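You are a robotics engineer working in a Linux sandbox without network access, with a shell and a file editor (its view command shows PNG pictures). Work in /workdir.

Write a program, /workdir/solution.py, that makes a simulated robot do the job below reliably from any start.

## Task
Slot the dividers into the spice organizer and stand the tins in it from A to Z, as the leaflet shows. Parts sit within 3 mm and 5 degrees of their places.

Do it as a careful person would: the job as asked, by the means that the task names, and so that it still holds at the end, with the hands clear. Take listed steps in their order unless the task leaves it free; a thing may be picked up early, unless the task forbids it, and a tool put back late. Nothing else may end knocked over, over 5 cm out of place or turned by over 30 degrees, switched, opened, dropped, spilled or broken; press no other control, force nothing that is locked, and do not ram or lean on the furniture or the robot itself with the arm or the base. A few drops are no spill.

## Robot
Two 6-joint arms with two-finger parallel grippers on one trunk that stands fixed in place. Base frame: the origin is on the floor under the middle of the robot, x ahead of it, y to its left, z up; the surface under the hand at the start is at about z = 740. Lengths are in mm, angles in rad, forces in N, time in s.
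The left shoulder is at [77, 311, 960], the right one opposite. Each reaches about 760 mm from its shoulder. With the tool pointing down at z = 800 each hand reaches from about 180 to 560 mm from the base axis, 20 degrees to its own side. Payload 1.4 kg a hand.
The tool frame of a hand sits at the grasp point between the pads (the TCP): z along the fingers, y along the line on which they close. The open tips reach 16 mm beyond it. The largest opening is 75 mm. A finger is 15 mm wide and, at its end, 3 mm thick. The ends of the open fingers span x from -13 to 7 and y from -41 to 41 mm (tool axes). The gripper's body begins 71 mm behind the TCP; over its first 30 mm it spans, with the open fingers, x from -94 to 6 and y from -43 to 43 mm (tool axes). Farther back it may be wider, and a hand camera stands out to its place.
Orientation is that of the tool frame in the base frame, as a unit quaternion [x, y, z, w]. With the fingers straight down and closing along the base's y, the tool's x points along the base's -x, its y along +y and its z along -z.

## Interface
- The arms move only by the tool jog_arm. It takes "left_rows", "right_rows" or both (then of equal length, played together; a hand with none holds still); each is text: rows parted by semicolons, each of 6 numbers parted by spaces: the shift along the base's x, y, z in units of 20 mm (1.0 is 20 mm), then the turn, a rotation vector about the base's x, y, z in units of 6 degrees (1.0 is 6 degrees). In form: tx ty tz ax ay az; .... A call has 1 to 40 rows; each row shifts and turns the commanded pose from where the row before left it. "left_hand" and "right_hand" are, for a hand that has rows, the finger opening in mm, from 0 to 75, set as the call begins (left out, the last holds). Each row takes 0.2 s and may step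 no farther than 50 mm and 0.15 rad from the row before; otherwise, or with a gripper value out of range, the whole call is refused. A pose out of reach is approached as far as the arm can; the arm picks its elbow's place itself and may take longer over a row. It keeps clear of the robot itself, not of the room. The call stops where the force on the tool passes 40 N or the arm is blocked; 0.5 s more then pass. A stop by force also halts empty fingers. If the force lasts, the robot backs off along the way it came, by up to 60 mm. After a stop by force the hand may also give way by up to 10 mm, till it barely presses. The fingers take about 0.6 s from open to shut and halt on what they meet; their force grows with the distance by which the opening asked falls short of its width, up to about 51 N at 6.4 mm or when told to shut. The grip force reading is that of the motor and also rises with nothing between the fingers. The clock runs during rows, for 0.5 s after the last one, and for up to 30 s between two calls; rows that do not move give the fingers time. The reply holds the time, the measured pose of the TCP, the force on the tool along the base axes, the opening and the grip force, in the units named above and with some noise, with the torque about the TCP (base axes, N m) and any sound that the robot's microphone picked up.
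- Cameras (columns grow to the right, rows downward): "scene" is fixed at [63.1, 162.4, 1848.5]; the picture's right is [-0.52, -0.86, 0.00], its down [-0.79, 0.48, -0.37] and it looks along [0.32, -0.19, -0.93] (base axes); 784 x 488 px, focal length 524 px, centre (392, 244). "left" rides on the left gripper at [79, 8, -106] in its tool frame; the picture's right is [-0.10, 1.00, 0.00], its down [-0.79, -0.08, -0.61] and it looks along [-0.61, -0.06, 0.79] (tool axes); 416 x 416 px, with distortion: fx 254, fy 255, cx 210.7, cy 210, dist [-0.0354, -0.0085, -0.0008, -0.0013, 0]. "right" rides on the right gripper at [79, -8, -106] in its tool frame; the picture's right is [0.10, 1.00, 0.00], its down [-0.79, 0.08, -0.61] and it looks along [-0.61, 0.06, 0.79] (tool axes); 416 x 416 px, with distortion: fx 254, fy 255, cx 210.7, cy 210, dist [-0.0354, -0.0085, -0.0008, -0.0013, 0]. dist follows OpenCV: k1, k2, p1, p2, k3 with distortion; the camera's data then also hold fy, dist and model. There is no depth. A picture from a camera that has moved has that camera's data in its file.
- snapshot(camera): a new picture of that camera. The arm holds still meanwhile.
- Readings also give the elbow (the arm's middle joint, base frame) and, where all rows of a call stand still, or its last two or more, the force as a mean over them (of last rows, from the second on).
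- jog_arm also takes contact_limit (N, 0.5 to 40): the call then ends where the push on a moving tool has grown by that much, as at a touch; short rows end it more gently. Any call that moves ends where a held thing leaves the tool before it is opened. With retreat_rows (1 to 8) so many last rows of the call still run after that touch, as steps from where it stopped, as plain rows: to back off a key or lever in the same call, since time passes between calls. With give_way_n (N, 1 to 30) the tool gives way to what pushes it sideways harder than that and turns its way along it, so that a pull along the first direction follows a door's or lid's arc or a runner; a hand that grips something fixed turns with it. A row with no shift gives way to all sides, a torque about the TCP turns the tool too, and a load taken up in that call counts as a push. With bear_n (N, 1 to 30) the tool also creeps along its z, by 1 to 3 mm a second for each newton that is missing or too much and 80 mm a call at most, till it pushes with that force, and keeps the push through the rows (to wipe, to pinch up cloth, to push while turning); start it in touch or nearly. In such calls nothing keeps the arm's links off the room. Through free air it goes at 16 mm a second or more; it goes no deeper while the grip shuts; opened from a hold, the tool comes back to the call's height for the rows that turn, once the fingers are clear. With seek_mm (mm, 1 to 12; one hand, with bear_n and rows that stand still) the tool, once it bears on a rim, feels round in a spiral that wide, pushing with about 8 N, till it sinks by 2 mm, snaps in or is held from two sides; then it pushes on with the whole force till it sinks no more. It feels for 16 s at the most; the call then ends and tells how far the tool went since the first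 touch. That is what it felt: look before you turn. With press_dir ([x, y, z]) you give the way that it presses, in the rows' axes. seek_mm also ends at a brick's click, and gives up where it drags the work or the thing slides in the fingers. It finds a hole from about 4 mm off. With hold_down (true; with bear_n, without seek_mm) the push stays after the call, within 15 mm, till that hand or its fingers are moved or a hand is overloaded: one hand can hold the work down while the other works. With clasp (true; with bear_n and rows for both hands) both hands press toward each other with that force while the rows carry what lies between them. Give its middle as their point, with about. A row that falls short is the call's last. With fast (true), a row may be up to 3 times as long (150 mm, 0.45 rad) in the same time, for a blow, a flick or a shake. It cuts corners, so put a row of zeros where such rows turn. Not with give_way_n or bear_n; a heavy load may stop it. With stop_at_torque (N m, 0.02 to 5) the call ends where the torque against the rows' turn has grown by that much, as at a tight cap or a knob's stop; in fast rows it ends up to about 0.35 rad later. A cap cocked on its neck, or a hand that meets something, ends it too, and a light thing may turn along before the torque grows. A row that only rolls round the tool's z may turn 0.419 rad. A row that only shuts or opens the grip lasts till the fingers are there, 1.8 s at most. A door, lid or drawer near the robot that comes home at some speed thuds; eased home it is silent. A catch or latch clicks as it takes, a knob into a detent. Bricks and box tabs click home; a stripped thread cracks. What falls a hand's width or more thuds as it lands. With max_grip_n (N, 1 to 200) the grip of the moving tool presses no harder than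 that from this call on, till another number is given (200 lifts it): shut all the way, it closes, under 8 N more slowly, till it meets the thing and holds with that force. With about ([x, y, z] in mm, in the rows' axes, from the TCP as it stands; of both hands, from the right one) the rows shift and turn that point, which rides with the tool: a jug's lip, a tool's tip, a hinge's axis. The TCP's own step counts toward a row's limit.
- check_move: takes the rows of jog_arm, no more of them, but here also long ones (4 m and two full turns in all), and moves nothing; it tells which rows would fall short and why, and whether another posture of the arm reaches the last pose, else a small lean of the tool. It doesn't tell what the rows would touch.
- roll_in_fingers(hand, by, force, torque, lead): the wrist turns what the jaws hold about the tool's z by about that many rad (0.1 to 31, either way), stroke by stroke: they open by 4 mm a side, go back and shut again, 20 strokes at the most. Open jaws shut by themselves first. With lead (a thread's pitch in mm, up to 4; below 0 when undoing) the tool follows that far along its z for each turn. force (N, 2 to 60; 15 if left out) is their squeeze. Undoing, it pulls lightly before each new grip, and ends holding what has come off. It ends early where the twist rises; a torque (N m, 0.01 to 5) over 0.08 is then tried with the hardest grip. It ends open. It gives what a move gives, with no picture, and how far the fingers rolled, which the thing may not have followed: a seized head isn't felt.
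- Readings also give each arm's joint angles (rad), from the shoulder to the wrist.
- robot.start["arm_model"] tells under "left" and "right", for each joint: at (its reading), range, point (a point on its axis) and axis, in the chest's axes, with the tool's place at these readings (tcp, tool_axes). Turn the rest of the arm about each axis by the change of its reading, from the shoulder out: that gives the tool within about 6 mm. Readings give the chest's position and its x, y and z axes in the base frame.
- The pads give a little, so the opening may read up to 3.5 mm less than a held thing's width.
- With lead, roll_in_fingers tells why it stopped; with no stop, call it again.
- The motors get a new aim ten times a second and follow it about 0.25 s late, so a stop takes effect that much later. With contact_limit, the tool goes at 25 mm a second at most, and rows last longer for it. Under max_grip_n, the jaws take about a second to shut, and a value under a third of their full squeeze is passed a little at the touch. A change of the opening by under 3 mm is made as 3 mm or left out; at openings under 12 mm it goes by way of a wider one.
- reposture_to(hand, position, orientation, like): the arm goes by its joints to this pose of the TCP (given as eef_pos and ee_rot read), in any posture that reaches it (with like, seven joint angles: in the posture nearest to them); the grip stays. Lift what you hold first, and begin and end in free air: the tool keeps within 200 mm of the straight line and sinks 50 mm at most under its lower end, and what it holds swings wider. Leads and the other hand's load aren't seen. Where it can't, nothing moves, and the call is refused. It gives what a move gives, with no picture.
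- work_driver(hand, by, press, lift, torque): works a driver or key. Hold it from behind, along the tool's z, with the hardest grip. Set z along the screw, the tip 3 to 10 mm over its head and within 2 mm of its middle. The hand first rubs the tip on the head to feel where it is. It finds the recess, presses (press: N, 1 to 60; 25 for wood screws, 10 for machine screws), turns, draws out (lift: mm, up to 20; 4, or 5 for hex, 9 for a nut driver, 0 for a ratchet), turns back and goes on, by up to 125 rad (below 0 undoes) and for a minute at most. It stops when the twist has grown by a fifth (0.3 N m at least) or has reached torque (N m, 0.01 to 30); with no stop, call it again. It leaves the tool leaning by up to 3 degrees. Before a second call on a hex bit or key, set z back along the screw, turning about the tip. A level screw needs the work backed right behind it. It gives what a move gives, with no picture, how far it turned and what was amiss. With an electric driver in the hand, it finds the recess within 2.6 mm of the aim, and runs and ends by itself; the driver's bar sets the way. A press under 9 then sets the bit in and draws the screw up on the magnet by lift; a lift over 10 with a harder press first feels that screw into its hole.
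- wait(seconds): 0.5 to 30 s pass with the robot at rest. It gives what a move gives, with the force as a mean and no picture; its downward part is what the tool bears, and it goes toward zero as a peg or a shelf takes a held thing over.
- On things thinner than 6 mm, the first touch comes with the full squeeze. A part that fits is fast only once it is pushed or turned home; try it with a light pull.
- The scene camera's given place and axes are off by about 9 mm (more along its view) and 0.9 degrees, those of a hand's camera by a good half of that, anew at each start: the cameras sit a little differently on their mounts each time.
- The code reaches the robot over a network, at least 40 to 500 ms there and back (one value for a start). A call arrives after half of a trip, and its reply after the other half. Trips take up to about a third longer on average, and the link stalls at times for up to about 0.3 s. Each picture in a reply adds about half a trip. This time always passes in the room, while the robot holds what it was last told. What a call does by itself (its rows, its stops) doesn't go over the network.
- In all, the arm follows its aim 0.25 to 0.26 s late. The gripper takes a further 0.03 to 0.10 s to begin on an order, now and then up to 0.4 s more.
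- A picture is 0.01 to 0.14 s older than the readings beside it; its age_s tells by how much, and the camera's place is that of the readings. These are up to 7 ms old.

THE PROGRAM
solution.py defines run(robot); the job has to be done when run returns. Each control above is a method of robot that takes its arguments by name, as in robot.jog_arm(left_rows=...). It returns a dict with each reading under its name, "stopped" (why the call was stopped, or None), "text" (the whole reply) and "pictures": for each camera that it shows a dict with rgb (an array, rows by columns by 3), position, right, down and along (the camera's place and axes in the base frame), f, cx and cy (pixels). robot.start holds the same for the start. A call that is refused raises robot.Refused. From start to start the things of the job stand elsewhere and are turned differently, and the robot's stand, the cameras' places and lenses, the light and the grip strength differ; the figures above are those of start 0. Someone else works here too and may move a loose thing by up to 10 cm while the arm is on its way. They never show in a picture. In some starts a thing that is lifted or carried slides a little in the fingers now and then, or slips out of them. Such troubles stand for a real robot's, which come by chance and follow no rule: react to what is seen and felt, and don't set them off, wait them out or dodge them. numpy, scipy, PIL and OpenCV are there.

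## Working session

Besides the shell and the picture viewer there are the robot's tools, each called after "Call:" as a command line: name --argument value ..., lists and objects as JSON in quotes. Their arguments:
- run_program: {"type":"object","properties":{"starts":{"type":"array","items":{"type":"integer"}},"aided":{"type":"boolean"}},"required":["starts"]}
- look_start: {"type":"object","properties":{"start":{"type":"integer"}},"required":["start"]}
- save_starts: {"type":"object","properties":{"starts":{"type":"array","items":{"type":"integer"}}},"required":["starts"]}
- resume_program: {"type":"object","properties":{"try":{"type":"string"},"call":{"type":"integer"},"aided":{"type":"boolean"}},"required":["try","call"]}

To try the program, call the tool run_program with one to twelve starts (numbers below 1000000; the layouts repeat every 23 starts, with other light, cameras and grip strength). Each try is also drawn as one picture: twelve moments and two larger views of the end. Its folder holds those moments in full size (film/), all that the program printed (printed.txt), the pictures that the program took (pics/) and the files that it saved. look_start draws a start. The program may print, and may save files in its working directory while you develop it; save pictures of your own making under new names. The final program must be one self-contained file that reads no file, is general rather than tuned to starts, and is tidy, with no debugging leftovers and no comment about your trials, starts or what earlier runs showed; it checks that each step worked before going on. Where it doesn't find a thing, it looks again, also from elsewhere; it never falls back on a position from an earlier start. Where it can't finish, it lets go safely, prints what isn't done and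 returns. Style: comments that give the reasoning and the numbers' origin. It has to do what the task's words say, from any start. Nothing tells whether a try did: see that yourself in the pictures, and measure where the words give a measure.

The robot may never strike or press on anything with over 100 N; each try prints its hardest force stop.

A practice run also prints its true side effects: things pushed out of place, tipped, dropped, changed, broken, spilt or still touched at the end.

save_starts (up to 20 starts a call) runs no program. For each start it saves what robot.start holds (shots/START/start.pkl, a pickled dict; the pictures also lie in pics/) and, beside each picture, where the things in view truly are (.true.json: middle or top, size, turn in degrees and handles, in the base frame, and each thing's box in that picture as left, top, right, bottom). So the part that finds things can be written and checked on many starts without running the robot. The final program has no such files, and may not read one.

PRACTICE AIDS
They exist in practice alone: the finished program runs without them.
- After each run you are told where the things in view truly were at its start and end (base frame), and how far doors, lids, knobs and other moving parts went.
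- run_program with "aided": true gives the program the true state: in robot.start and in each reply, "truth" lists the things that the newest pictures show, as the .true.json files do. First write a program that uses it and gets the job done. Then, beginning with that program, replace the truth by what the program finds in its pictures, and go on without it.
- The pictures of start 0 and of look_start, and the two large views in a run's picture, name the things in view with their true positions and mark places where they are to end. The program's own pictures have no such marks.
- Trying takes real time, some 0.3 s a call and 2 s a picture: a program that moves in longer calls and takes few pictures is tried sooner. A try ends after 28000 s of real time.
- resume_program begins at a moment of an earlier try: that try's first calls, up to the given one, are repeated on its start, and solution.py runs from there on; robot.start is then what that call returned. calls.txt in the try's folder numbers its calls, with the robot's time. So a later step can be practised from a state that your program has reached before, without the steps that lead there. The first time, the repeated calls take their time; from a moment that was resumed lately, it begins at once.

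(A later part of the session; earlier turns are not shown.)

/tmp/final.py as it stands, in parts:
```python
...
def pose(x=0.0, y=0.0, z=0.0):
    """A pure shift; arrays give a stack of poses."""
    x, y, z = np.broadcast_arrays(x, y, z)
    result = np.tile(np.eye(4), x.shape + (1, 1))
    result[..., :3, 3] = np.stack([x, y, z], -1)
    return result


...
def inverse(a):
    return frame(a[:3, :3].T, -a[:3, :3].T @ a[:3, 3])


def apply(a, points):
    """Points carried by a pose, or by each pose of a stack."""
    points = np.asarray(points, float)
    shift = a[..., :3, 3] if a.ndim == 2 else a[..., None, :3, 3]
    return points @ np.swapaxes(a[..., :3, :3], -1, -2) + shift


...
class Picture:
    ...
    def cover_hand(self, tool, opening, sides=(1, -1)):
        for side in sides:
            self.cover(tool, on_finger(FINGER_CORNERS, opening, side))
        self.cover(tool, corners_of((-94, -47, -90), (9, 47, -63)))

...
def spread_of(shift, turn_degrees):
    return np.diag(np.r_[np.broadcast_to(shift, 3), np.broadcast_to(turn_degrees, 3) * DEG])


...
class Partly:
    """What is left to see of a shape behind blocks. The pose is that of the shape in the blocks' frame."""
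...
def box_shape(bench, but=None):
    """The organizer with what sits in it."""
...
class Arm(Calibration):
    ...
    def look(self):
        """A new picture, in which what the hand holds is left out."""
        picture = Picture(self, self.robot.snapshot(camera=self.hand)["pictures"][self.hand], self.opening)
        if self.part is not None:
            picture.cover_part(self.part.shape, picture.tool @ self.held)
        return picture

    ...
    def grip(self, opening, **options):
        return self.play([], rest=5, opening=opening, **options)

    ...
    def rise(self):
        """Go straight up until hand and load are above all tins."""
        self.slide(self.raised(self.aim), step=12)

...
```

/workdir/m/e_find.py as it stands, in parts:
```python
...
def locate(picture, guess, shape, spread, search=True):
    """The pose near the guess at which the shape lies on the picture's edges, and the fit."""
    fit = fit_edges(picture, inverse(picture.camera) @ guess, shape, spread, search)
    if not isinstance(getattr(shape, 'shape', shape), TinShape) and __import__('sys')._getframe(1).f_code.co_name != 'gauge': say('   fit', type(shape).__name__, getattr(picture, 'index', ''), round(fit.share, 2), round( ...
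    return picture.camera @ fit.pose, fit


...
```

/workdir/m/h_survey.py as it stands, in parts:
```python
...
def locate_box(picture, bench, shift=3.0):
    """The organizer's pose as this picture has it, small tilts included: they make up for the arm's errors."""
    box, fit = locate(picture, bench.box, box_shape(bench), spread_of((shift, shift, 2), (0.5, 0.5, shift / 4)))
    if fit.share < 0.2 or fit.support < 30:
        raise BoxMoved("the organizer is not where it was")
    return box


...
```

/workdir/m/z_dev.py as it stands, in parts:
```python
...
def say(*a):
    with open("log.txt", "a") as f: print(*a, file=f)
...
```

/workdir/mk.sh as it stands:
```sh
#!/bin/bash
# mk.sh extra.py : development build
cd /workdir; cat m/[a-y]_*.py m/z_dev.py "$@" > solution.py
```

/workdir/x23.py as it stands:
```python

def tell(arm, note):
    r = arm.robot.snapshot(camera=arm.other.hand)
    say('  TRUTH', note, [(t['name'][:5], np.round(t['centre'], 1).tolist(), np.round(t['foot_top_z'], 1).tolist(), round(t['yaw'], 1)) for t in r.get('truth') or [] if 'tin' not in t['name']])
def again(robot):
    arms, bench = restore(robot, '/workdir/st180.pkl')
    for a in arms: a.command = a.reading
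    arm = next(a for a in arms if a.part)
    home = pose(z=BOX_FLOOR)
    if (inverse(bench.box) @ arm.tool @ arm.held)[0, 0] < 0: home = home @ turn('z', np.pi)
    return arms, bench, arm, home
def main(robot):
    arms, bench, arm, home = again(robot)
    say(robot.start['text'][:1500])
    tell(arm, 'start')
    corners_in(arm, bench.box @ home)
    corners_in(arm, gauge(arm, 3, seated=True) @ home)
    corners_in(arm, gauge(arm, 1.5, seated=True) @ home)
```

View /workdir/v/s.png

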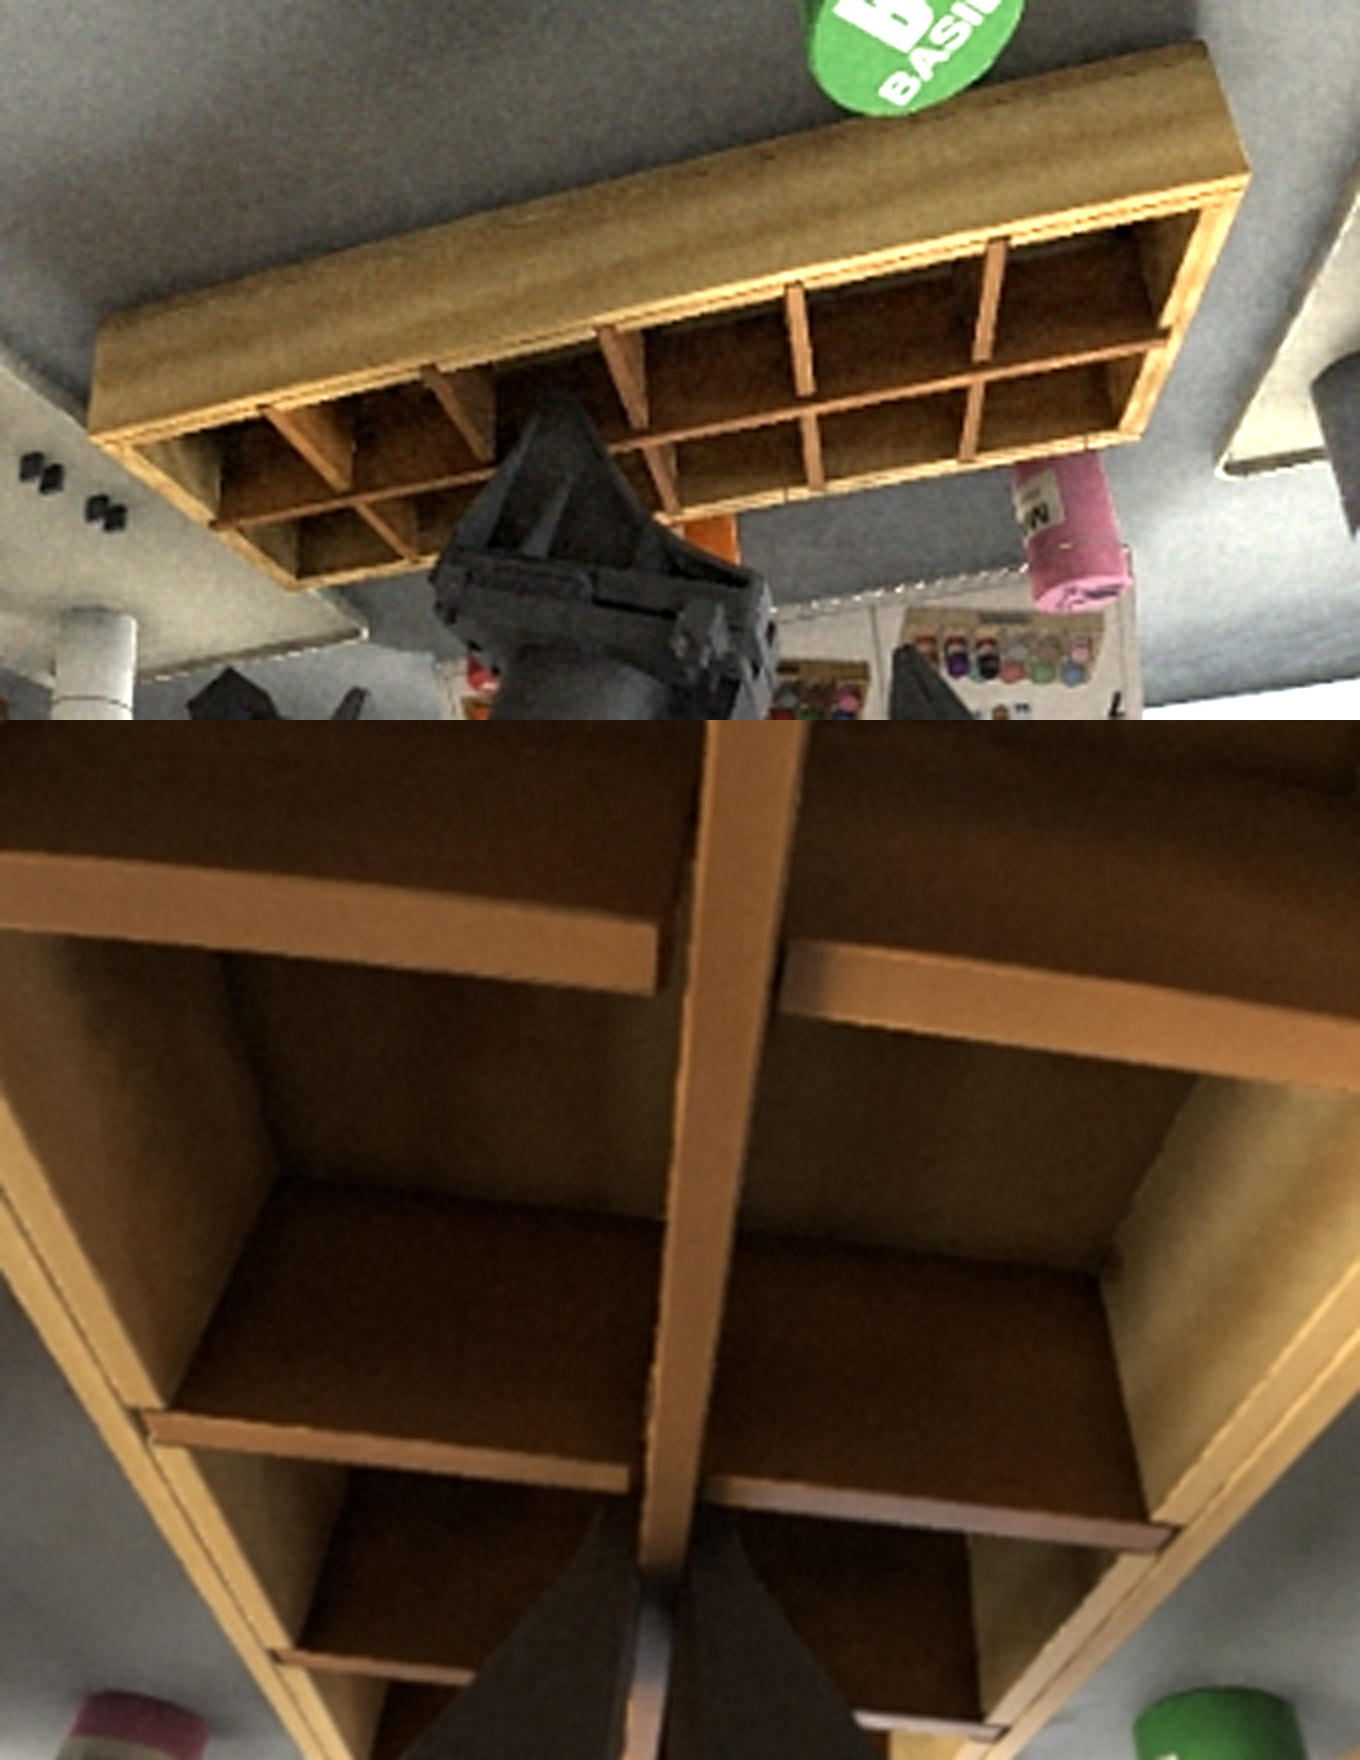

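```bash
cd /workdir && sed -i '/^def main(robot):/,$d' x23.py && cat > x24.py <<'E'
def scan(pic, arm, part, home):
    box = locate_box(pic, arm.bench); out = []
    for z in (-2, 0, 2, 4, 6, 8):
        at = pose(z=z) @ home
        found, fit = locate(pic, box @ at, Partly(part.shape, box_shape(arm.bench, but=part).blocks, at), spread_of((0.2, 0.2, 1.5), (0.1, 0.4, 0.02)), search=False)
        out.append((z, apply(inverse(box @ home) @ found, [(160, 0, 0), (-160, 0, 0)])[:, 2].round(1).tolist(), round(fit.support)))
    say('SCAN', pic.index, out)
def main(robot):
    arms, bench, arm, home = again(robot); part = arm.part
    arm.part = None; side = arm.other.look(); side.cover_hand(arm.tool, arm.opening); scan(side, arm, part, home); arm.part = part
    arm.grip(14); tell(arm, 'opened')
    arm.part = None; part.home, part.pose = home, bench.box @ home
    side = arm.other.look(); side.cover_hand(arm.tool, arm.opening); scan(side, arm, part, home)
    arm.rise(); tell(arm, 'risen')
    side = arm.other.look(); side.cover_hand(arm.tool, arm.opening); scan(side, arm, part, home)
    scan(arm.look(), arm, part, home)
E
./mk.sh x23.py x24.py; cat m/h_survey.py; grep -n "def box_shape" -A32 m/*.py | cut -d- -f3- | head -70
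```

```text
# ---------------------------------------------------------------- looking over the table

# Tool poses (radius, heading inward, height, lean) that are safe before anything is known, and whose
# pictures together show an arm's half of the table.
SWEEP = ((190, -30, 1000, 0), (190, 30, 1000, 0), (330, 28, 1020, 10), (430, 22, 1020, 25),
         (430, -2, 1020, 25), (430, -26, 1020, 25), (330, -22, 1020, 10), (270, -52, 1000, 0))
# Views of the organizer (distance, aside, lean) that bend every joint differently.
CLOSE_VIEWS = ((260, 50, 0), (230, 70, 25), (240, 0, 30), (240, -60, 20), (240, -50, 0))


def calibrate(arm):
    """Sweep over the table, then look closely at the organizer. Returns the pictures."""
    arm.forget()
    arm.other.park()
    pictures = []
    for view in SWEEP:
        arm.travel(arm.polar(*view), opening=75)
        pictures.append(arm.look())
    arm.learn_white(pictures)
    arm.learn_fingers(pictures)
    scores, guesses = zip(*[guess_box(picture.develop()) for picture in pictures])
    distant = [picture for picture, score in zip(pictures, scores) if score > 250]      # a whole organizer scores 800
    if not distant:
        raise Trouble(f"the {arm.hand} hand does not see the organizer")
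    arm.box_guess = guesses[np.argmax(scores)]
    close = [arm.view(arm.box[:3, 3] + [0, 0, 40], *view) for view in CLOSE_VIEWS]
    close = [picture for picture in close if picture is not None]
    if len(close) < 4 or np.sort(arm.learn_box(close, distant))[1] < 0.3:
        raise Trouble(f"the {arm.hand} hand's pictures of the organizer do not agree")
    say('CAL', arm.hand, np.round([f.share for f in arm.box_fits.values()], 2), arm.values[:6] / DEG, round(arm.values[16], 1))
    return pictures + close


def turned_like(box, other):
    """The organizer's pose, or the same turned round, whichever is nearer to the other in heading."""
    return box @ turn("z", np.pi * np.round((heading_of(other) - heading_of(box)) / np.pi))


def line_up(left, right):
    """Shift each arm's world so that both have the organizer at one place, and return that place."""
    shift, angle = (right.box - left.box)[:3, 3], wrapped(heading_of(right.box) - heading_of(left.box), np.pi)
    say('LINEUP', shift, angle / DEG)
    if np.linalg.norm(shift) > 40 or abs(angle) > 6 * DEG:       # more than the joints' offsets can explain
        raise Trouble("the organizer was moved between the two arms' looks")
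    box = pose(*shift / 2) @ left.box @ turn("z", angle / 2)
    for arm in (left, right):
        arm.base = turned_like(box, arm.box) @ inverse(arm.box)
    return box


def assign(parts, places, votes):
    """Give the places that were found to the parts that match them best. Votes has a row for each place.

    A part most likely stands where it stood; it takes good evidence to move one that nobody misses.
    """
    trust = [3 if part.pose is not None and apart(part.pose, place) < 16 else 1 if part.lost else 0.4
             for place in places for part in parts]
    scores = np.reshape(np.ravel(votes) * trust, (len(places), len(parts)))
    for at, which in zip(*linear_sum_assignment(-scores)):
        if scores[at, which] > 0.1:
            if parts[which].lost or apart(parts[which].pose, places[at]) > 8: say('  SEEN', parts[which].name, places[at][:3, 3], 'vote', round(np.reshape(votes, scores.shape)[at, which], 2), 'other', np.delete(np.reshape(votes, scores.shape)[at], which).max(initial=0).round(2), '' if parts[which].pose is None else round(apart(parts[which].pose, places[at])))
            parts[which].pose, parts[which].lost = places[at], False


def notice_tins(bench, pictures):
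    """Bring the places of the loose tins that these pictures show up to date."""
    tins = [part for part in bench.parts if part.shape is TIN_SHAPE]
    loose = [k for k, tin in enumerate(tins) if tin.home is None and (tin.lost or not lies(tin.pose))]
    # A tin seen from more than 280 mm away may appear 25 mm off, which is no news if its place is known.
    sightings = [seen for seen in merged(pictures, [sight_tins(picture, bench.leaflet) for picture in pictures])
                 if all(tin.lost or apart(tin.pose, seen.pose) > 28 or tin.home is None and seen.weight > 3 for tin in tins)]
    assign([tins[k] for k in loose], [seen.pose for seen in sightings], [seen.votes[loose] for seen in sightings])


def notice_upended(bench, tin, pictures):
    """Look in the free cells for a lost tin that has tumbled into one, lid first. It may lean in a corner."""
    for cell in CELLS:
        if any(part.home is not None and apart(part.home, cell) < 15 for part in bench.parts):
            continue
        guess, found = bench.box @ cell @ pose(z=TIN_HEIGHT) @ turn("x", np.pi), []
        guesses = [guess @ pose(x, y) for x, y in ((0, 0), *product((-6, 6), repeat=2))]
        for picture in pictures:
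            if picture.shows(picture.pixels_of(apply(guess, ring(TIN_RADIUS + 8, 0, TinShape.ROUND)))).all():
                place, fit = best_of(picture, guesses, outside_box(TIN_SHAPE, bench, tin, guess), spread_of((3, 3, 0.5), 3))
                found.append((clearness(fit) * read_foot(picture, place)[spice_of(tin)], place))
        if found: say('  UPENDED', cell[:2, 3], np.round([v for v, _ in found], 2))
        if sum(vote for vote, _ in found) > 0.15 * (len(found) + 0.5):       # an empty cell scores less than 0.05
            tin.pose, tin.lost = max(found, key=lambda option: option[0])[1], False


def notice_dividers(bench, pictures):
    """The same for the loose dividers; the long one first, since a piece of it looks like a short one."""
    grid, wood = red_wood_map(pictures)
    wood[within(bench.box, BOX_HALF + 8, grid)] = 0
    for shape in (LONG_SHAPE, SHORT_SHAPE):
        loose = [part for part in bench.parts if part.shape is shape and part.home is None]
        found = find_dividers(pictures, grid, wood, shape, len(loose))
        assign(loose, [place for place, _ in found], [[vote] * len(loose) for _, vote in found])
        for part in loose:
            if not part.lost:
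                wood[within(part.pose, shape.half + 10, grid)] = 0


def nearest_arm(arms, point):
    return min(arms, key=lambda arm: np.linalg.norm(point - shoulder(arm.hand)))


def look_around(arms, point, asides=(55, 0, -55), distance=290):
    """Pictures of a place from several sides."""
    pictures = [nearest_arm(arms, point).view(point, distance, aside, 10) for aside in asides]
    return [picture for picture in pictures if picture is not None]


def survey(arms, bench):
    """Calibrate both arms and find all things."""
    bench.box = None
    pictures = [picture for arm in arms for picture in calibrate(arm)]
    box = line_up(*arms)
    pictures = [picture.develop() for picture in pictures]
    bench.move_box(plate_side(pictures, box))
    bench.leaflet, bench.bare = find_leaflet(pictures), plain_table(pictures)
    notice_tins(bench, pictures)
    notice_dividers(bench, pictures)
    # The short dividers stand close behind each other and hide one another from most sides.
    shorts = [part for part in bench.parts if part.shape is SHORT_SHAPE and not part.lost]
    if 0 < len(shorts) < len(GROOVES):
        middle = np.median([part.pose[:3, 3] for part in shorts], 0) + [0, 0, DIVIDER_HEIGHT / 2]
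        notice_dividers(bench, pictures + look_around(arms, middle))


def notice_fallen(arms, bench, part, pictures, refuted):
    """Look for a part that may lie in any way, and check the likeliest places from close by.

    From there the part itself scores 0.3 or more, and other things less than 0.25.
    """
    for place, score in fallen_poses(pictures, bench, part)[:2]:
        middle = middle_of(part.shape, place)
        if score > 0.2 and all(np.linalg.norm(middle - other) > 40 for other in refuted):
            close = look_around(arms, middle, distance=170 + 0.7 * part.shape.half[0])
            for place, near in fallen_poses(close, bench, part)[:1] if close else ():
                say('  FALLEN', middle, round(score, 2), middle_of(part.shape, place), round(near, 2), 'tilt', round(np.arccos(abs(place[2, 2])) / DEG), getattr(close[0], 'index', ''))
                if near > 0.26:
                    part.pose, part.lost = levelled(right_way_up(close, part.shape, place)), False
                    return
            refuted.append(middle)


def search(arms, bench, part):
    """Look for a part where it was last seen, then all over the table."""
    last = (bench.box if part.pose is None else part.pose)[:3, 3] * [1, 1, 0] + [0, 0, TABLE_Z + 30]
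    points = np.array(list(product((310, 470, 630), range(-620, 480, 155), [TABLE_Z + 30])))
    pictures, refuted = [], []
    for point in [None] * (part.pose is not None) + sorted(points, key=lambda point: np.linalg.norm(point - last)):
        new = look_around(arms, last) if point is None else look_around(arms, point, asides=[0])
        pictures += new
        if new and part.shape is TIN_SHAPE:
            notice_tins(bench, new)
            if part.lost:
                notice_upended(bench, part, new)
        elif new:
            notice_dividers(bench, pictures)
        if new and (part.lost or len(part.tried) > 2):       # after several vain tries it may only seem to stand
            notice_fallen(arms, bench, part, new, refuted)
        if not part.lost:
            return
    raise Missing(f"the {part.name} is nowhere to be seen")


def locate_box(picture, bench, shift=3.0):
    """The organizer's pose as this picture has it, small tilts included: they make up for the arm's errors."""
    box, fit = locate(picture, bench.box, box_shape(bench), spread_of((shift, shift, 2), (0.5, 0.5, shift / 4)))
    if fit.share < 0.2 or fit.support < 30:
        raise BoxMoved("the organizer is not where it was")
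    return box


def find_box_again(arms, bench):
    """Look for the organizer after somebody has moved it. It is taken not to have been turned round."""
    arm = next((arm for arm in arms if arm.part is not None), nearest_arm(arms, bench.box[:3, 3]))
    for aside in (0, 40, -40):
        picture = arm.view(bench.box[:3, 3], 400, aside, 0)
        guess = None if picture is None else guess_box(picture)[1]
        if guess is None:
            continue
        box, fit = locate(picture, turned_like(guess, bench.box), box_shape(bench), spread_of((8, 8, 2), (0.5, 0.5, 3)))
        if fit.share > 0.3:
            return bench.move_box(box)
    raise Trouble("the organizer is nowhere to be seen")
m/e_toppled.py:99:def box_shape(bench, but=None):
    """The organizer with what sits in it."""
    contents = []
    for part in bench.parts:
        if part.home is not None and part is not but:
            square = pose(*part.home[:3, 3]) if part.shape is TIN_SHAPE else part.home
            corners = apply(square, corners_of((*-part.shape.half, 0), (*part.shape.half, part.shape.height)))
            contents.append((corners.min(0), corners.max(0)))
    return BoxShape(contents)


def outside_box(shape, bench, part, place):
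    """The part's shape less what the organizer and its contents hide, if the part has this pose."""
    return Partly(shape, box_shape(bench, but=part).blocks, inverse(bench.box) @ place)


def middle_of(shape, place):
    return apply(place, (0, 0, shape.height / 2))


def lying_spread(shape, place, doubt):
    """The spread of a fallen part's pose: it may be shifted, turned about its middle, and tilted a little."""
    turns = np.array([0.4, 0.4, 1]) * doubt * 45 / max(shape.half[0], shape.height / 2)
    return adjoint(inverse(place) @ pose(*middle_of(shape, place))) @ spread_of((doubt, doubt, 2), turns)


def fallen_poses(pictures, bench, part):
    """The likeliest poses of a part, whichever way it lies, each with a score. Either end may be its top.

    Many random poses are rated, and the best of them are shaken less and less to find better ones beside them.
    """
    evidence, random = [Evidence(picture, bench, part) for picture in pictures], np.random.default_rng(0)
    width, length = part.shape.height / 2, max(part.shape.height / 2, part.shape.half[0])
```

Call:
resume_program --try "057_start180" --call 239 --aided true

```text
start 180: the program ran to its end; ended at 532 s after 8 calls; force stops 0; side effects: none; picture: runs/060_start180/film.png
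truly, at the start (base frame, mm): spice organizer middle [489.0, -52.0, 764.0], turned 88.0 degrees; short divider middle [370.0, -340.0, 764.0], turned -90.0 degrees; short divider middle [406.0, -340.0, 764.0], turned -90.0 degrees; short divider middle [442.0, -340.0, 764.0], turned -90.0 degrees; short divider middle [478.0, -340.0, 764.0], turned -90.0 degrees; short divider middle [514.0, -340.0, 764.0], turned -90.0 degrees; long divider middle [512.0, -448.0, 764.0], turned 0.0 degrees; anise tin middle [509.0, 225.0, 779.0], turned -151.0 degrees; basil tin middle [347.0, 35.0, 775.0], turned 135.0 degrees; chili tin middle [638.0, -163.0, 775.0], turned 54.0 degrees; dill tin middle [558.0, 331.0, 779.0], turned -94.0 degrees; fennel tin middle [610.0, -391.0, 779.0], turned 61.0 degrees; ginger tin middle [391.0, 328.0, 779.0], turned -50.0 degrees; mace tin middle [650.0, 107.0, 775.0], turned -1.0 degrees; nutmeg tin middle [686.0, -562.0, 775.0], turned -141.0 degrees; oregano tin middle [619.0, 225.0, 779.0], turned -134.0 degrees
truly, at the end (base frame, mm): spice organizer middle [489.0, -52.0, 764.0], turned 88.0 degrees; short divider middle [493.0, 58.0, 769.0], turned -2.0 degrees; short divider middle [491.0, 3.0, 769.0], turned -2.0 degrees; short divider middle [489.0, -52.0, 769.0], turned -2.0 degrees; short divider middle [486.0, -107.0, 769.0], turned -2.0 degrees; short divider middle [484.0, -162.0, 769.0], turned -2.0 degrees; long divider middle [488.0, -52.0, 769.0], turned 88.0 degrees; anise tin middle [509.0, 225.0, 779.0], turned -151.0 degrees; basil tin middle [347.0, 35.0, 775.0], turned 135.0 degrees; chili tin middle [638.0, -163.0, 775.0], turned 54.0 degrees; dill tin middle [558.0, 331.0, 779.0], turned -94.0 degrees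; fennel tin middle [610.0, -391.0, 779.0], turned 62.0 degrees; ginger tin middle [391.0, 328.0, 779.0], turned -50.0 degrees; mace tin middle [650.0, 107.0, 775.0], turned -1.0 degrees; nutmeg tin middle [686.0, -562.0, 775.0], turned -141.0 degrees; oregano tin middle [619.0, 225.0, 779.0], turned -134.0 degrees
```

```bash
cd /workdir; cp final_v2.py solution.py; grep -v "fit " runs/060_start180/log.txt | cut -c1-700; cat runs/060_start180/moves.txt; sed -n 1,75p m/f_plan.py
```

```text
SCAN 0 [(-2, [-1.0, 0.2], 92), (0, [-1.1, -0.0], 134), (2, [-1.0, 0.0], 136), (4, [-1.0, 0.1], 136), (6, [2.9, 3.7], 164), (8, [2.9, 3.7], 163)]
  TRUTH opened [('spice', [489.0, -52.0, 764.0], [740.0, 789.0], 88.0), ('short', [493.0, 58.0, 769.0], [749.0, 789.0], -2.0), ('short', [491.0, 3.0, 769.0], [749.0, 789.0], -2.0), ('short', [489.0, -52.0, 769.0], [749.0, 789.0], -2.0), ('short', [486.0, -107.0, 769.0], [749.0, 789.0], -2.0), ('short', [484.0, -162.0, 769.0], [749.0, 789.0], -2.0), ('long ', [488.0, -52.0, 769.0], [749.0, 789.0], 88.0)]
SCAN 1 [(-2, [-3.3, -3.4], 87), (0, [-0.0, -0.1], 216), (2, [0.0, -0.1], 216), (4, [0.1, -0.1], 217), (6, [0.1, -0.0], 218), (8, [0.1, 0.0], 217)]
  TRUTH risen [('spice', [489.0, -52.0, 764.0], [740.0, 789.0], 88.0), ('short', [493.0, 58.0, 769.0], [749.0, 789.0], -2.0), ('short', [491.0, 3.0, 769.0], [749.0, 789.0], -2.0), ('short', [489.0, -52.0, 769.0], [749.0, 789.0], -2.0), ('short', [486.0, -107.0, 769.0], [749.0, 789.0], -2.0), ('short', [484.0, -162.0, 769.0], [749.0, 789.0], -2.0), ('long ', [488.0, -52.0, 769.0], [749.0, 789.0], 88.0)]
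SCAN 2 [(-2, [-3.4, -3.4], 108), (0, [0.0, -0.1], 255), (2, [0.1, -0.1], 255), (4, [0.1, -0.1], 256), (6, [0.2, -0.0], 256), (8, [0.2, -0.0], 257)]
SCAN 3 [(-2, [-0.7, -0.3], 127), (0, [0.7, -0.1], 163), (2, [2.8, 2.9], 170), (4, [4.1, 3.0], 174), (6, [5.4, 3.4], 173), (8, [7.9, 8.3], 128)]
#2 528 r main 0  lag [ 0.4 -0.1  0.2] 0.2 F [3.4 0.9 0.2] w 14.4  
#5 531 r rise 7  lag [ 2.8  0.4 -0.8] 0.9 F [3.  1.6 1. ] w 14.4  


# ---------------------------------------------------------------- what stands where, and room for the hand

@dataclass(eq=False)
class Part:
    name: str
    shape: object
    pose: np.ndarray = None      # where it was last seen or put
    lost: bool = True            # whether it has to be looked for
    home: np.ndarray = None      # its place in the organizer's frame, once it sits there
    done: bool = False           # whether it was seen to sit there as it should
    inspected: bool = False      # whether its place there was last measured from several sides
    tried: list = field(default_factory=list)        # the tool poses in which it was to be taken or placed

    def solid(self, margin=0.0):
        return Solid(self.pose, self.shape.half + margin, self.shape.height + margin, self.shape.rounding)


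# Seen from the name plate, A to G fill the back row and M to T the front row, from left to right.
CELLS = [pose(CELL * column, CELL * row, BOX_FLOOR) for row in (0.5, -0.5) for column in np.arange(-2.5, 3)]


@dataclass
class Solid:
    """A block with rounded corners; the pose is that of the middle of its foot."""
    pose: np.ndarray
    half: np.ndarray
    height: float
    rounding: float = 0.0

    def distance(self, points):
        local = apply(inverse(self.pose), points)
        x, y = np.moveaxis(np.abs(local[..., :2]) - self.half + self.rounding, -1, 0)
        aside = np.hypot(np.maximum(x, 0), np.maximum(y, 0)) + np.minimum(np.maximum(x, y), 0) - self.rounding
        above = np.maximum(local[..., 2] - self.height, -local[..., 2])
        return np.hypot(np.maximum(aside, 0), np.maximum(above, 0)) + np.minimum(np.maximum(aside, above), 0)


# The deck on which the arms stand and both shoulders, as far as check_move keeps a finger away from them.
ROBOT = [Solid(pose(z=TABLE_Z), np.array([168.0, 442.0]), 122.0),
         *(Solid(pose(*shoulder(hand)[:2], TABLE_Z), np.full(2, 84.0), 290.0, 84.0) for hand in SIDE)]


@dataclass
class Bench:
    """All that is known to stand on the table."""
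    box: np.ndarray = None
    leaflet: np.ndarray = None
    parts: list = field(default_factory=list)
    bare: tuple = None           # what plain_table found

    def move_box(self, place):
        self.box = pose(*place[:2, 3], TABLE_Z) @ turn("z", heading_of(place))
        for part in self.parts:
            if part.home is not None:
                part.pose = self.box @ part.home

    def solids(self, but=()):
        solids = [part.solid() for part in self.parts if part not in but and part.pose is not None]
        if self.box is not None:
            wall = (BOX_WALL + GROOVE_DEPTH) / 2
            for axis, side in product(np.eye(2), (1, -1)):
                middle = self.box @ pose(*side * axis * (BOX_HALF - wall))
                solids.append(Solid(middle, np.where(axis, wall, BOX_HALF), BOX_RIM))
        if self.leaflet is not None:         # with its stand behind it, and 8 mm to spare all round
            solids.append(Solid(self.leaflet @ LeafletShape.LEAN @ pose(30), np.array([38, LeafletShape.HALF + 8]),
                                LeafletShape.HEIGHT + 8))
        return solids + ROBOT


def hand_spheres(opening):
    """Spheres (x, y, z, radius) in the tool frame that outline fingers, body and camera, as the other hand sees them."""
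    spheres = [(85, 8, -116, 14), (85, -8, -116, 14), (50, 0, -116, 12), (-44, 0, -140, 40), (-44, 0, -220, 45)]
    spheres += [(x, y, -85, 16) for x in (-80, -44, -8) for y in (-35, 0, 35)] + [(-80, y, -62, 6) for y in (-42, 42)]
```

```bash
cd /workdir && cat t93.py | head -40; cat lg.sh; cat dv.py | head -40; ls -d runs/0[45]* | while read d; do [ -f $d/log.pkl ] && echo -n "$d "; done; nproc; sed -n 1,98p m/e_toppled.py | grep -n "def \|class " ; sed -n 124,180p m/e_toppled.py
```

```text
# wide search in gauge: logged pairs (nominal) and the failed try
from dv import *
import t91
from multiprocessing import Pool
def prep(own,side,bench,shape,held,opening):
    tool=own.tool;own.cover_part(shape,tool@held);box=locate_box(own,bench)
    side.cover_part(shape,tool@held);side.cover_hand(tool,opening)
    seen_tool=locate_box(side,bench)@inverse(box)@tool;side.develop()
    side.cover_hand(seen_tool,opening,sides=[np.sign(apply(inverse(tool),side.camera[:3,3])[1])])
    return box,tool,seen_tool
class A: pass
def options(side,bench,box,tool,seen_tool,shape,held,doubt,shifts):
    pad=pose(*apply(inverse(held),PAD));out=[]
    for slide,angle in shifts:
        g=held@pose(z=-slide)@pad@turn('y',angle*DEG)@inverse(pad)
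        a=A();a.held=g;a.part=Part('',shape)
        f,fit=locate(side,seen_tool@g,Partly(shape,box_shape(bench).blocks,inverse(box)@tool@g),sliding(a,doubt))
        out.append((fit.support,fit.share,filled(side,f,shape),inverse(seen_tool)@f))
    return out
def rel(h0,h):
    a,b=inverse(h0),inverse(h);d=apply(b,PAD)-apply(a,PAD)
    return np.array([d[0],d[2],(np.arctan2(-b[0,2],-b[2,2])-np.arctan2(-a[0,2],-a[2,2]))/DEG])
def wide(shape): return list(product((0,8,16),np.arange(-4,5)*9*56.5/shape.half[0]))
def one(run):
    L=load(run);rows=[]
    for k,e in enumerate(L.L):
        if e['tag'].startswith('gauge<thread') and e['part'] is not None:
            own,side=L.make(k),L.make(k+1);bench=bench_at(own);shape=bench.parts[e['part']].shape
            box,tool,st=prep(own,side,bench,shape,e['held'],e['opening'])
            z=apply(inverse(box)@tool@e['held'],(0,0,0))[2]-BOX_RIM
            if z<-25: continue
            t=time.time();n=options(side,bench,box,tool,st,shape,e['held'],2,[(0,0)])[0];w=options(side,bench,box,tool,st,shape,e['held'],3,wide(shape));t=time.time()-t
            far=[o for o in w if (np.abs(rel(n[3],o[3]))*[1,1,shape.half[0]/57]).max()>4]
            b=max(far,key=lambda o:o[0]*o[2]**2)
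            rows.append((k,z,*n[:3],*b[:3],*rel(n[3],b[3]),b[0]*b[2]**2/(n[0]*n[2]**2),t))
    return np.array(rows)
if __name__=='__main__':
    R=Pool(2).map(one,['052_start102','052_start106','052_start118','052_start122'],1)
    for r in R: print(len(r),'median ratio',np.median(r[:,-2]).round(2));print(r[np.argsort(-r[:,-2])[:4]])
#!/bin/bash
# lg.sh RUN [pattern]: condensed log
for d in /workdir/runs/$1*; do echo "== $d"; grep -E "${2:-CAL|LINEUP|plate|PLAN|RESULT|TROUBLE|Error|!!}" $d/log.txt | cut -c1-190; grep -A12 Traceback $d/printed.txt | cut -c1-200; done
import os;os.environ['OPENBLAS_NUM_THREADS']='1'
import glob,pickle,sys,time
for f in sorted(glob.glob('/workdir/m/[a-y]_*.py')): exec(compile(open(f).read(),f,'exec'))
np.set_printoptions(precision=2,suppress=True,linewidth=190)
cv2.setNumThreads(1)
from sv import survey
def big(p,s=1,g=1): return cv2.resize((255*(np.clip(p.rgb[...,::-1],0,255)/255)**g).astype(np.uint8),None,fx=s,fy=s,interpolation=cv2.INTER_CUBIC)
def dots(im,uv,s=1,col=(0,255,0),r=10):
    for u in np.reshape(uv,(-1,2)):
        if abs(u).max()<3000: cv2.circle(im,(int((u[0]+.5)*s*16-8),int((u[1]+.5)*s*16-8)),r,col,-1,cv2.LINE_AA,4)
def show(im,p,T,shape,s=1,col=(0,255,0),r=10): dots(im,p.project(apply(T,shape.edges(inverse(T)[:3,3])[:,0])),s,col,r)
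def txt(im,t,at=(4,16)): cv2.putText(im,str(t),at,0,.5,(0,0,0),3);cv2.putText(im,str(t),at,0,.5,(0,255,255),1)
def grid(ims,n,name='s'):
    ims=list(ims)
    while len(ims)%n: ims.append(np.zeros_like(ims[0]))
    cv2.imwrite(f'/workdir/v/{name}.png',np.vstack([np.hstack(ims[i:i+n]) for i in range(0,len(ims),n)]))
def tw(T): return to_twist(T)*[1,1,1,57.3,57.3,57.3]
def tpose(t): return pose(t['centre'][0],t['centre'][1],t['foot_top_z'][0])@turn('z',t['yaw']*DEG)
def calibrated(i):
    st,V,T=survey(i);C=pickle.load(open('/workdir/cal.pkl','rb'))[i];A={};P={}
    for h in C:
        c=A[h]=Calibration(h);c.values,c.base,c.white,c.box_guess=C[h]
        P[h]=[Picture(c,p,r[h+'_gripper_width']) for cam,p,r in V if cam==h]
    return A,P,T
class Lazy:
    def __init__(self,L): self.L=L;self.c={}
    def __len__(self): return len(self.L)
    def __iter__(self): return (self.make(k) for k in range(len(self.L)))
    def make(self,k):
        e=self.L[k];c=Calibration(e['hand']);c.values,c.base,c.white,c.box_guess=e['cal']
        p=Picture(c,e['data'],e['opening']);p.truth=e['truth'];p.tag=e['tag'];p.e=e;p.index=k;return p
    def __getitem__(self,k):
        if isinstance(k,slice): return [self[i] for i in range(len(self.L))[k]]
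        if k not in self.c: self.c[k]=self.make(k)
        return self.c[k]
    def tagged(self,t): return (self.make(k) for k,e in enumerate(self.L) if e['tag'].startswith(t))
def load(run): return Lazy(pickle.load(open(glob.glob(f'/workdir/runs/{run}*')[0]+'/log.pkl','rb')))
def checkpoint(*a): pass
SAID=[]
def say(*a): SAID.append(a)
runs/040_start14 runs/040_start18 runs/040_start3 runs/040_start4 runs/040_start5 runs/040_start6 runs/041_start4 runs/042_start14 runs/042_start4 runs/043_start4 runs/044_start11 runs/044_start13 runs/044_start4 runs/044_start6 runs/044_start8 runs/044_start9 runs/045_start46 runs/045_start47 runs/045_start48 runs/045_start53 runs/045_start56 runs/045_start58 runs/045_start61 runs/046_start58 runs/047_start0 runs/047_start47 runs/047_start53 runs/047_start61 runs/048_start16 runs/048_start19 runs/048_start20 runs/049_start17 runs/049_start21 runs/049_start22 runs/050_start17 runs/051_start17 runs/052_start102 runs/052_start106 runs/052_start118 runs/052_start122 runs/054_start139 runs/058_start180 runs/059_start180 2
5:def depth_of(picture, solids):
18:def marks_of(shape):
37:class Evidence:
40:    def __init__(self, picture, bench, part):
56:    def at(self, image, middles, points):
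63:    def rate(self, middles, slack):
77:    def draws(self, random, count):
90:def rating(evidence, middles, slack):

def fallen_poses(pictures, bench, part):
    """The likeliest poses of a part, whichever way it lies, each with a score. Either end may be its top.

    Many random poses are rated, and the best of them are shaken less and less to find better ones beside them.
    """
    evidence, random = [Evidence(picture, bench, part) for picture in pictures], np.random.default_rng(0)
    width, length = part.shape.height / 2, max(part.shape.height / 2, part.shape.half[0])
    middles = np.vstack([one.draws(random, 30000 // len(evidence)) for one in evidence])
    middles = middles[np.argsort(-rating(evidence, middles, 5))[:300]]
    for keep, slack in ((150, 5), (80, 4), (50, 3.5), (30, 3), (30, 2.5), (30, 2), (30, 1.5), (5, 1.5)):
        count = 6000 // len(middles)
        shakes = np.linspace(0, 1.3 * slack, count)[:, None]
        x, y, z, roll, pitch, yaw = random.normal(size=(6, count, len(middles))) * shakes
        shaken = middles @ pose(x, y, z) @ turn("x", roll / width) @ turn("y", pitch / length) @ turn("z", yaw / length)
        scores = rating(evidence, shaken.reshape(-1, 4, 4), slack).reshape(count, -1)
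        order = np.argsort(-scores.max(0))
        middles, scores = shaken[scores.argmax(0)[order], order], scores.max(0)[order]
        # A few near copies of a good pose help to improve it; more would crowd out its rivals.
        kept = np.tril(apart(middles[:, None], middles) < 20, -1).sum(1) < keep / 5
        middles, scores = middles[kept][:keep], scores[kept][:keep]
    # Wood grain and print can fake colour and contrast, but not edges that run all along the outline.
    found, shape = [], DISTANT_TIN if part.shape is TIN_SHAPE else part.shape
    for place, score in zip(middles @ pose(z=-width), scores):
        fits = [locate(picture, place, outside_box(shape, bench, part, place), lying_spread(shape, place, 1.5), False)[1]
                for picture in pictures]
        found.append((place, score * sum(fit.share * fit.support for fit in fits) / (sum(fit.support for fit in fits) + 5)))
    return sorted(found, key=lambda option: -option[1])


def seam_at(picture, place):
    """How clearly a thin line runs round the tin where its lid would end: 0.1 or more if it does, else below 0.05."""
    toward = np.arctan2(*apply(inverse(place), picture.camera[:3, 3])[1::-1])
    heights = NearTinShape.RINGS[0][0] + np.arange(-4.5, 4.6, 0.5)[:, None]
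    colours = picture.sample(picture.pixels_of(apply(place, ring(TIN_RADIUS, heights, toward + np.linspace(-0.9, 0.9, 19)))))
    below, above = colours[4:-4] - colours[:-8], colours[4:-4] - colours[8:]
    thin = np.linalg.norm((below * above > 0) * np.minimum(np.abs(below), np.abs(above)), axis=2)
    return np.percentile((thin / (colours[4:-4].mean(2) + 15)).max(0), 30)


def notch_at(picture, shape, place):
    """How clearly there are gaps in the wood where a divider's notches would be, from 0 to 1."""
    points = [[(x + aside, 0, z) for aside in np.arange(-4, 4.1)] for x, z in product(shape.notches, shape.notch_heights)]
    pixels = picture.pixels_of(apply(place, points))
    return np.mean(((1 - shape.likeness(picture.sample(pixels))) * picture.shows(pixels)).max(1))


def right_way_up(pictures, shape, place):
    """The pose or the one with its other end on top, whichever has the tin's seam or the divider's notches.

    Where those are hidden, a part that only leans is taken not to have turned over.
    """
    places = place, place @ pose(z=shape.height) @ turn("x", np.pi)
    signs = [sum(seam_at(picture, place) if shape is TIN_SHAPE else notch_at(picture, shape, place) for picture in pictures)
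             + 0.1 * place[2, 2] for place in places]
    say('  signs', np.round(signs, 2))
    return places[np.argmax(signs)]
```

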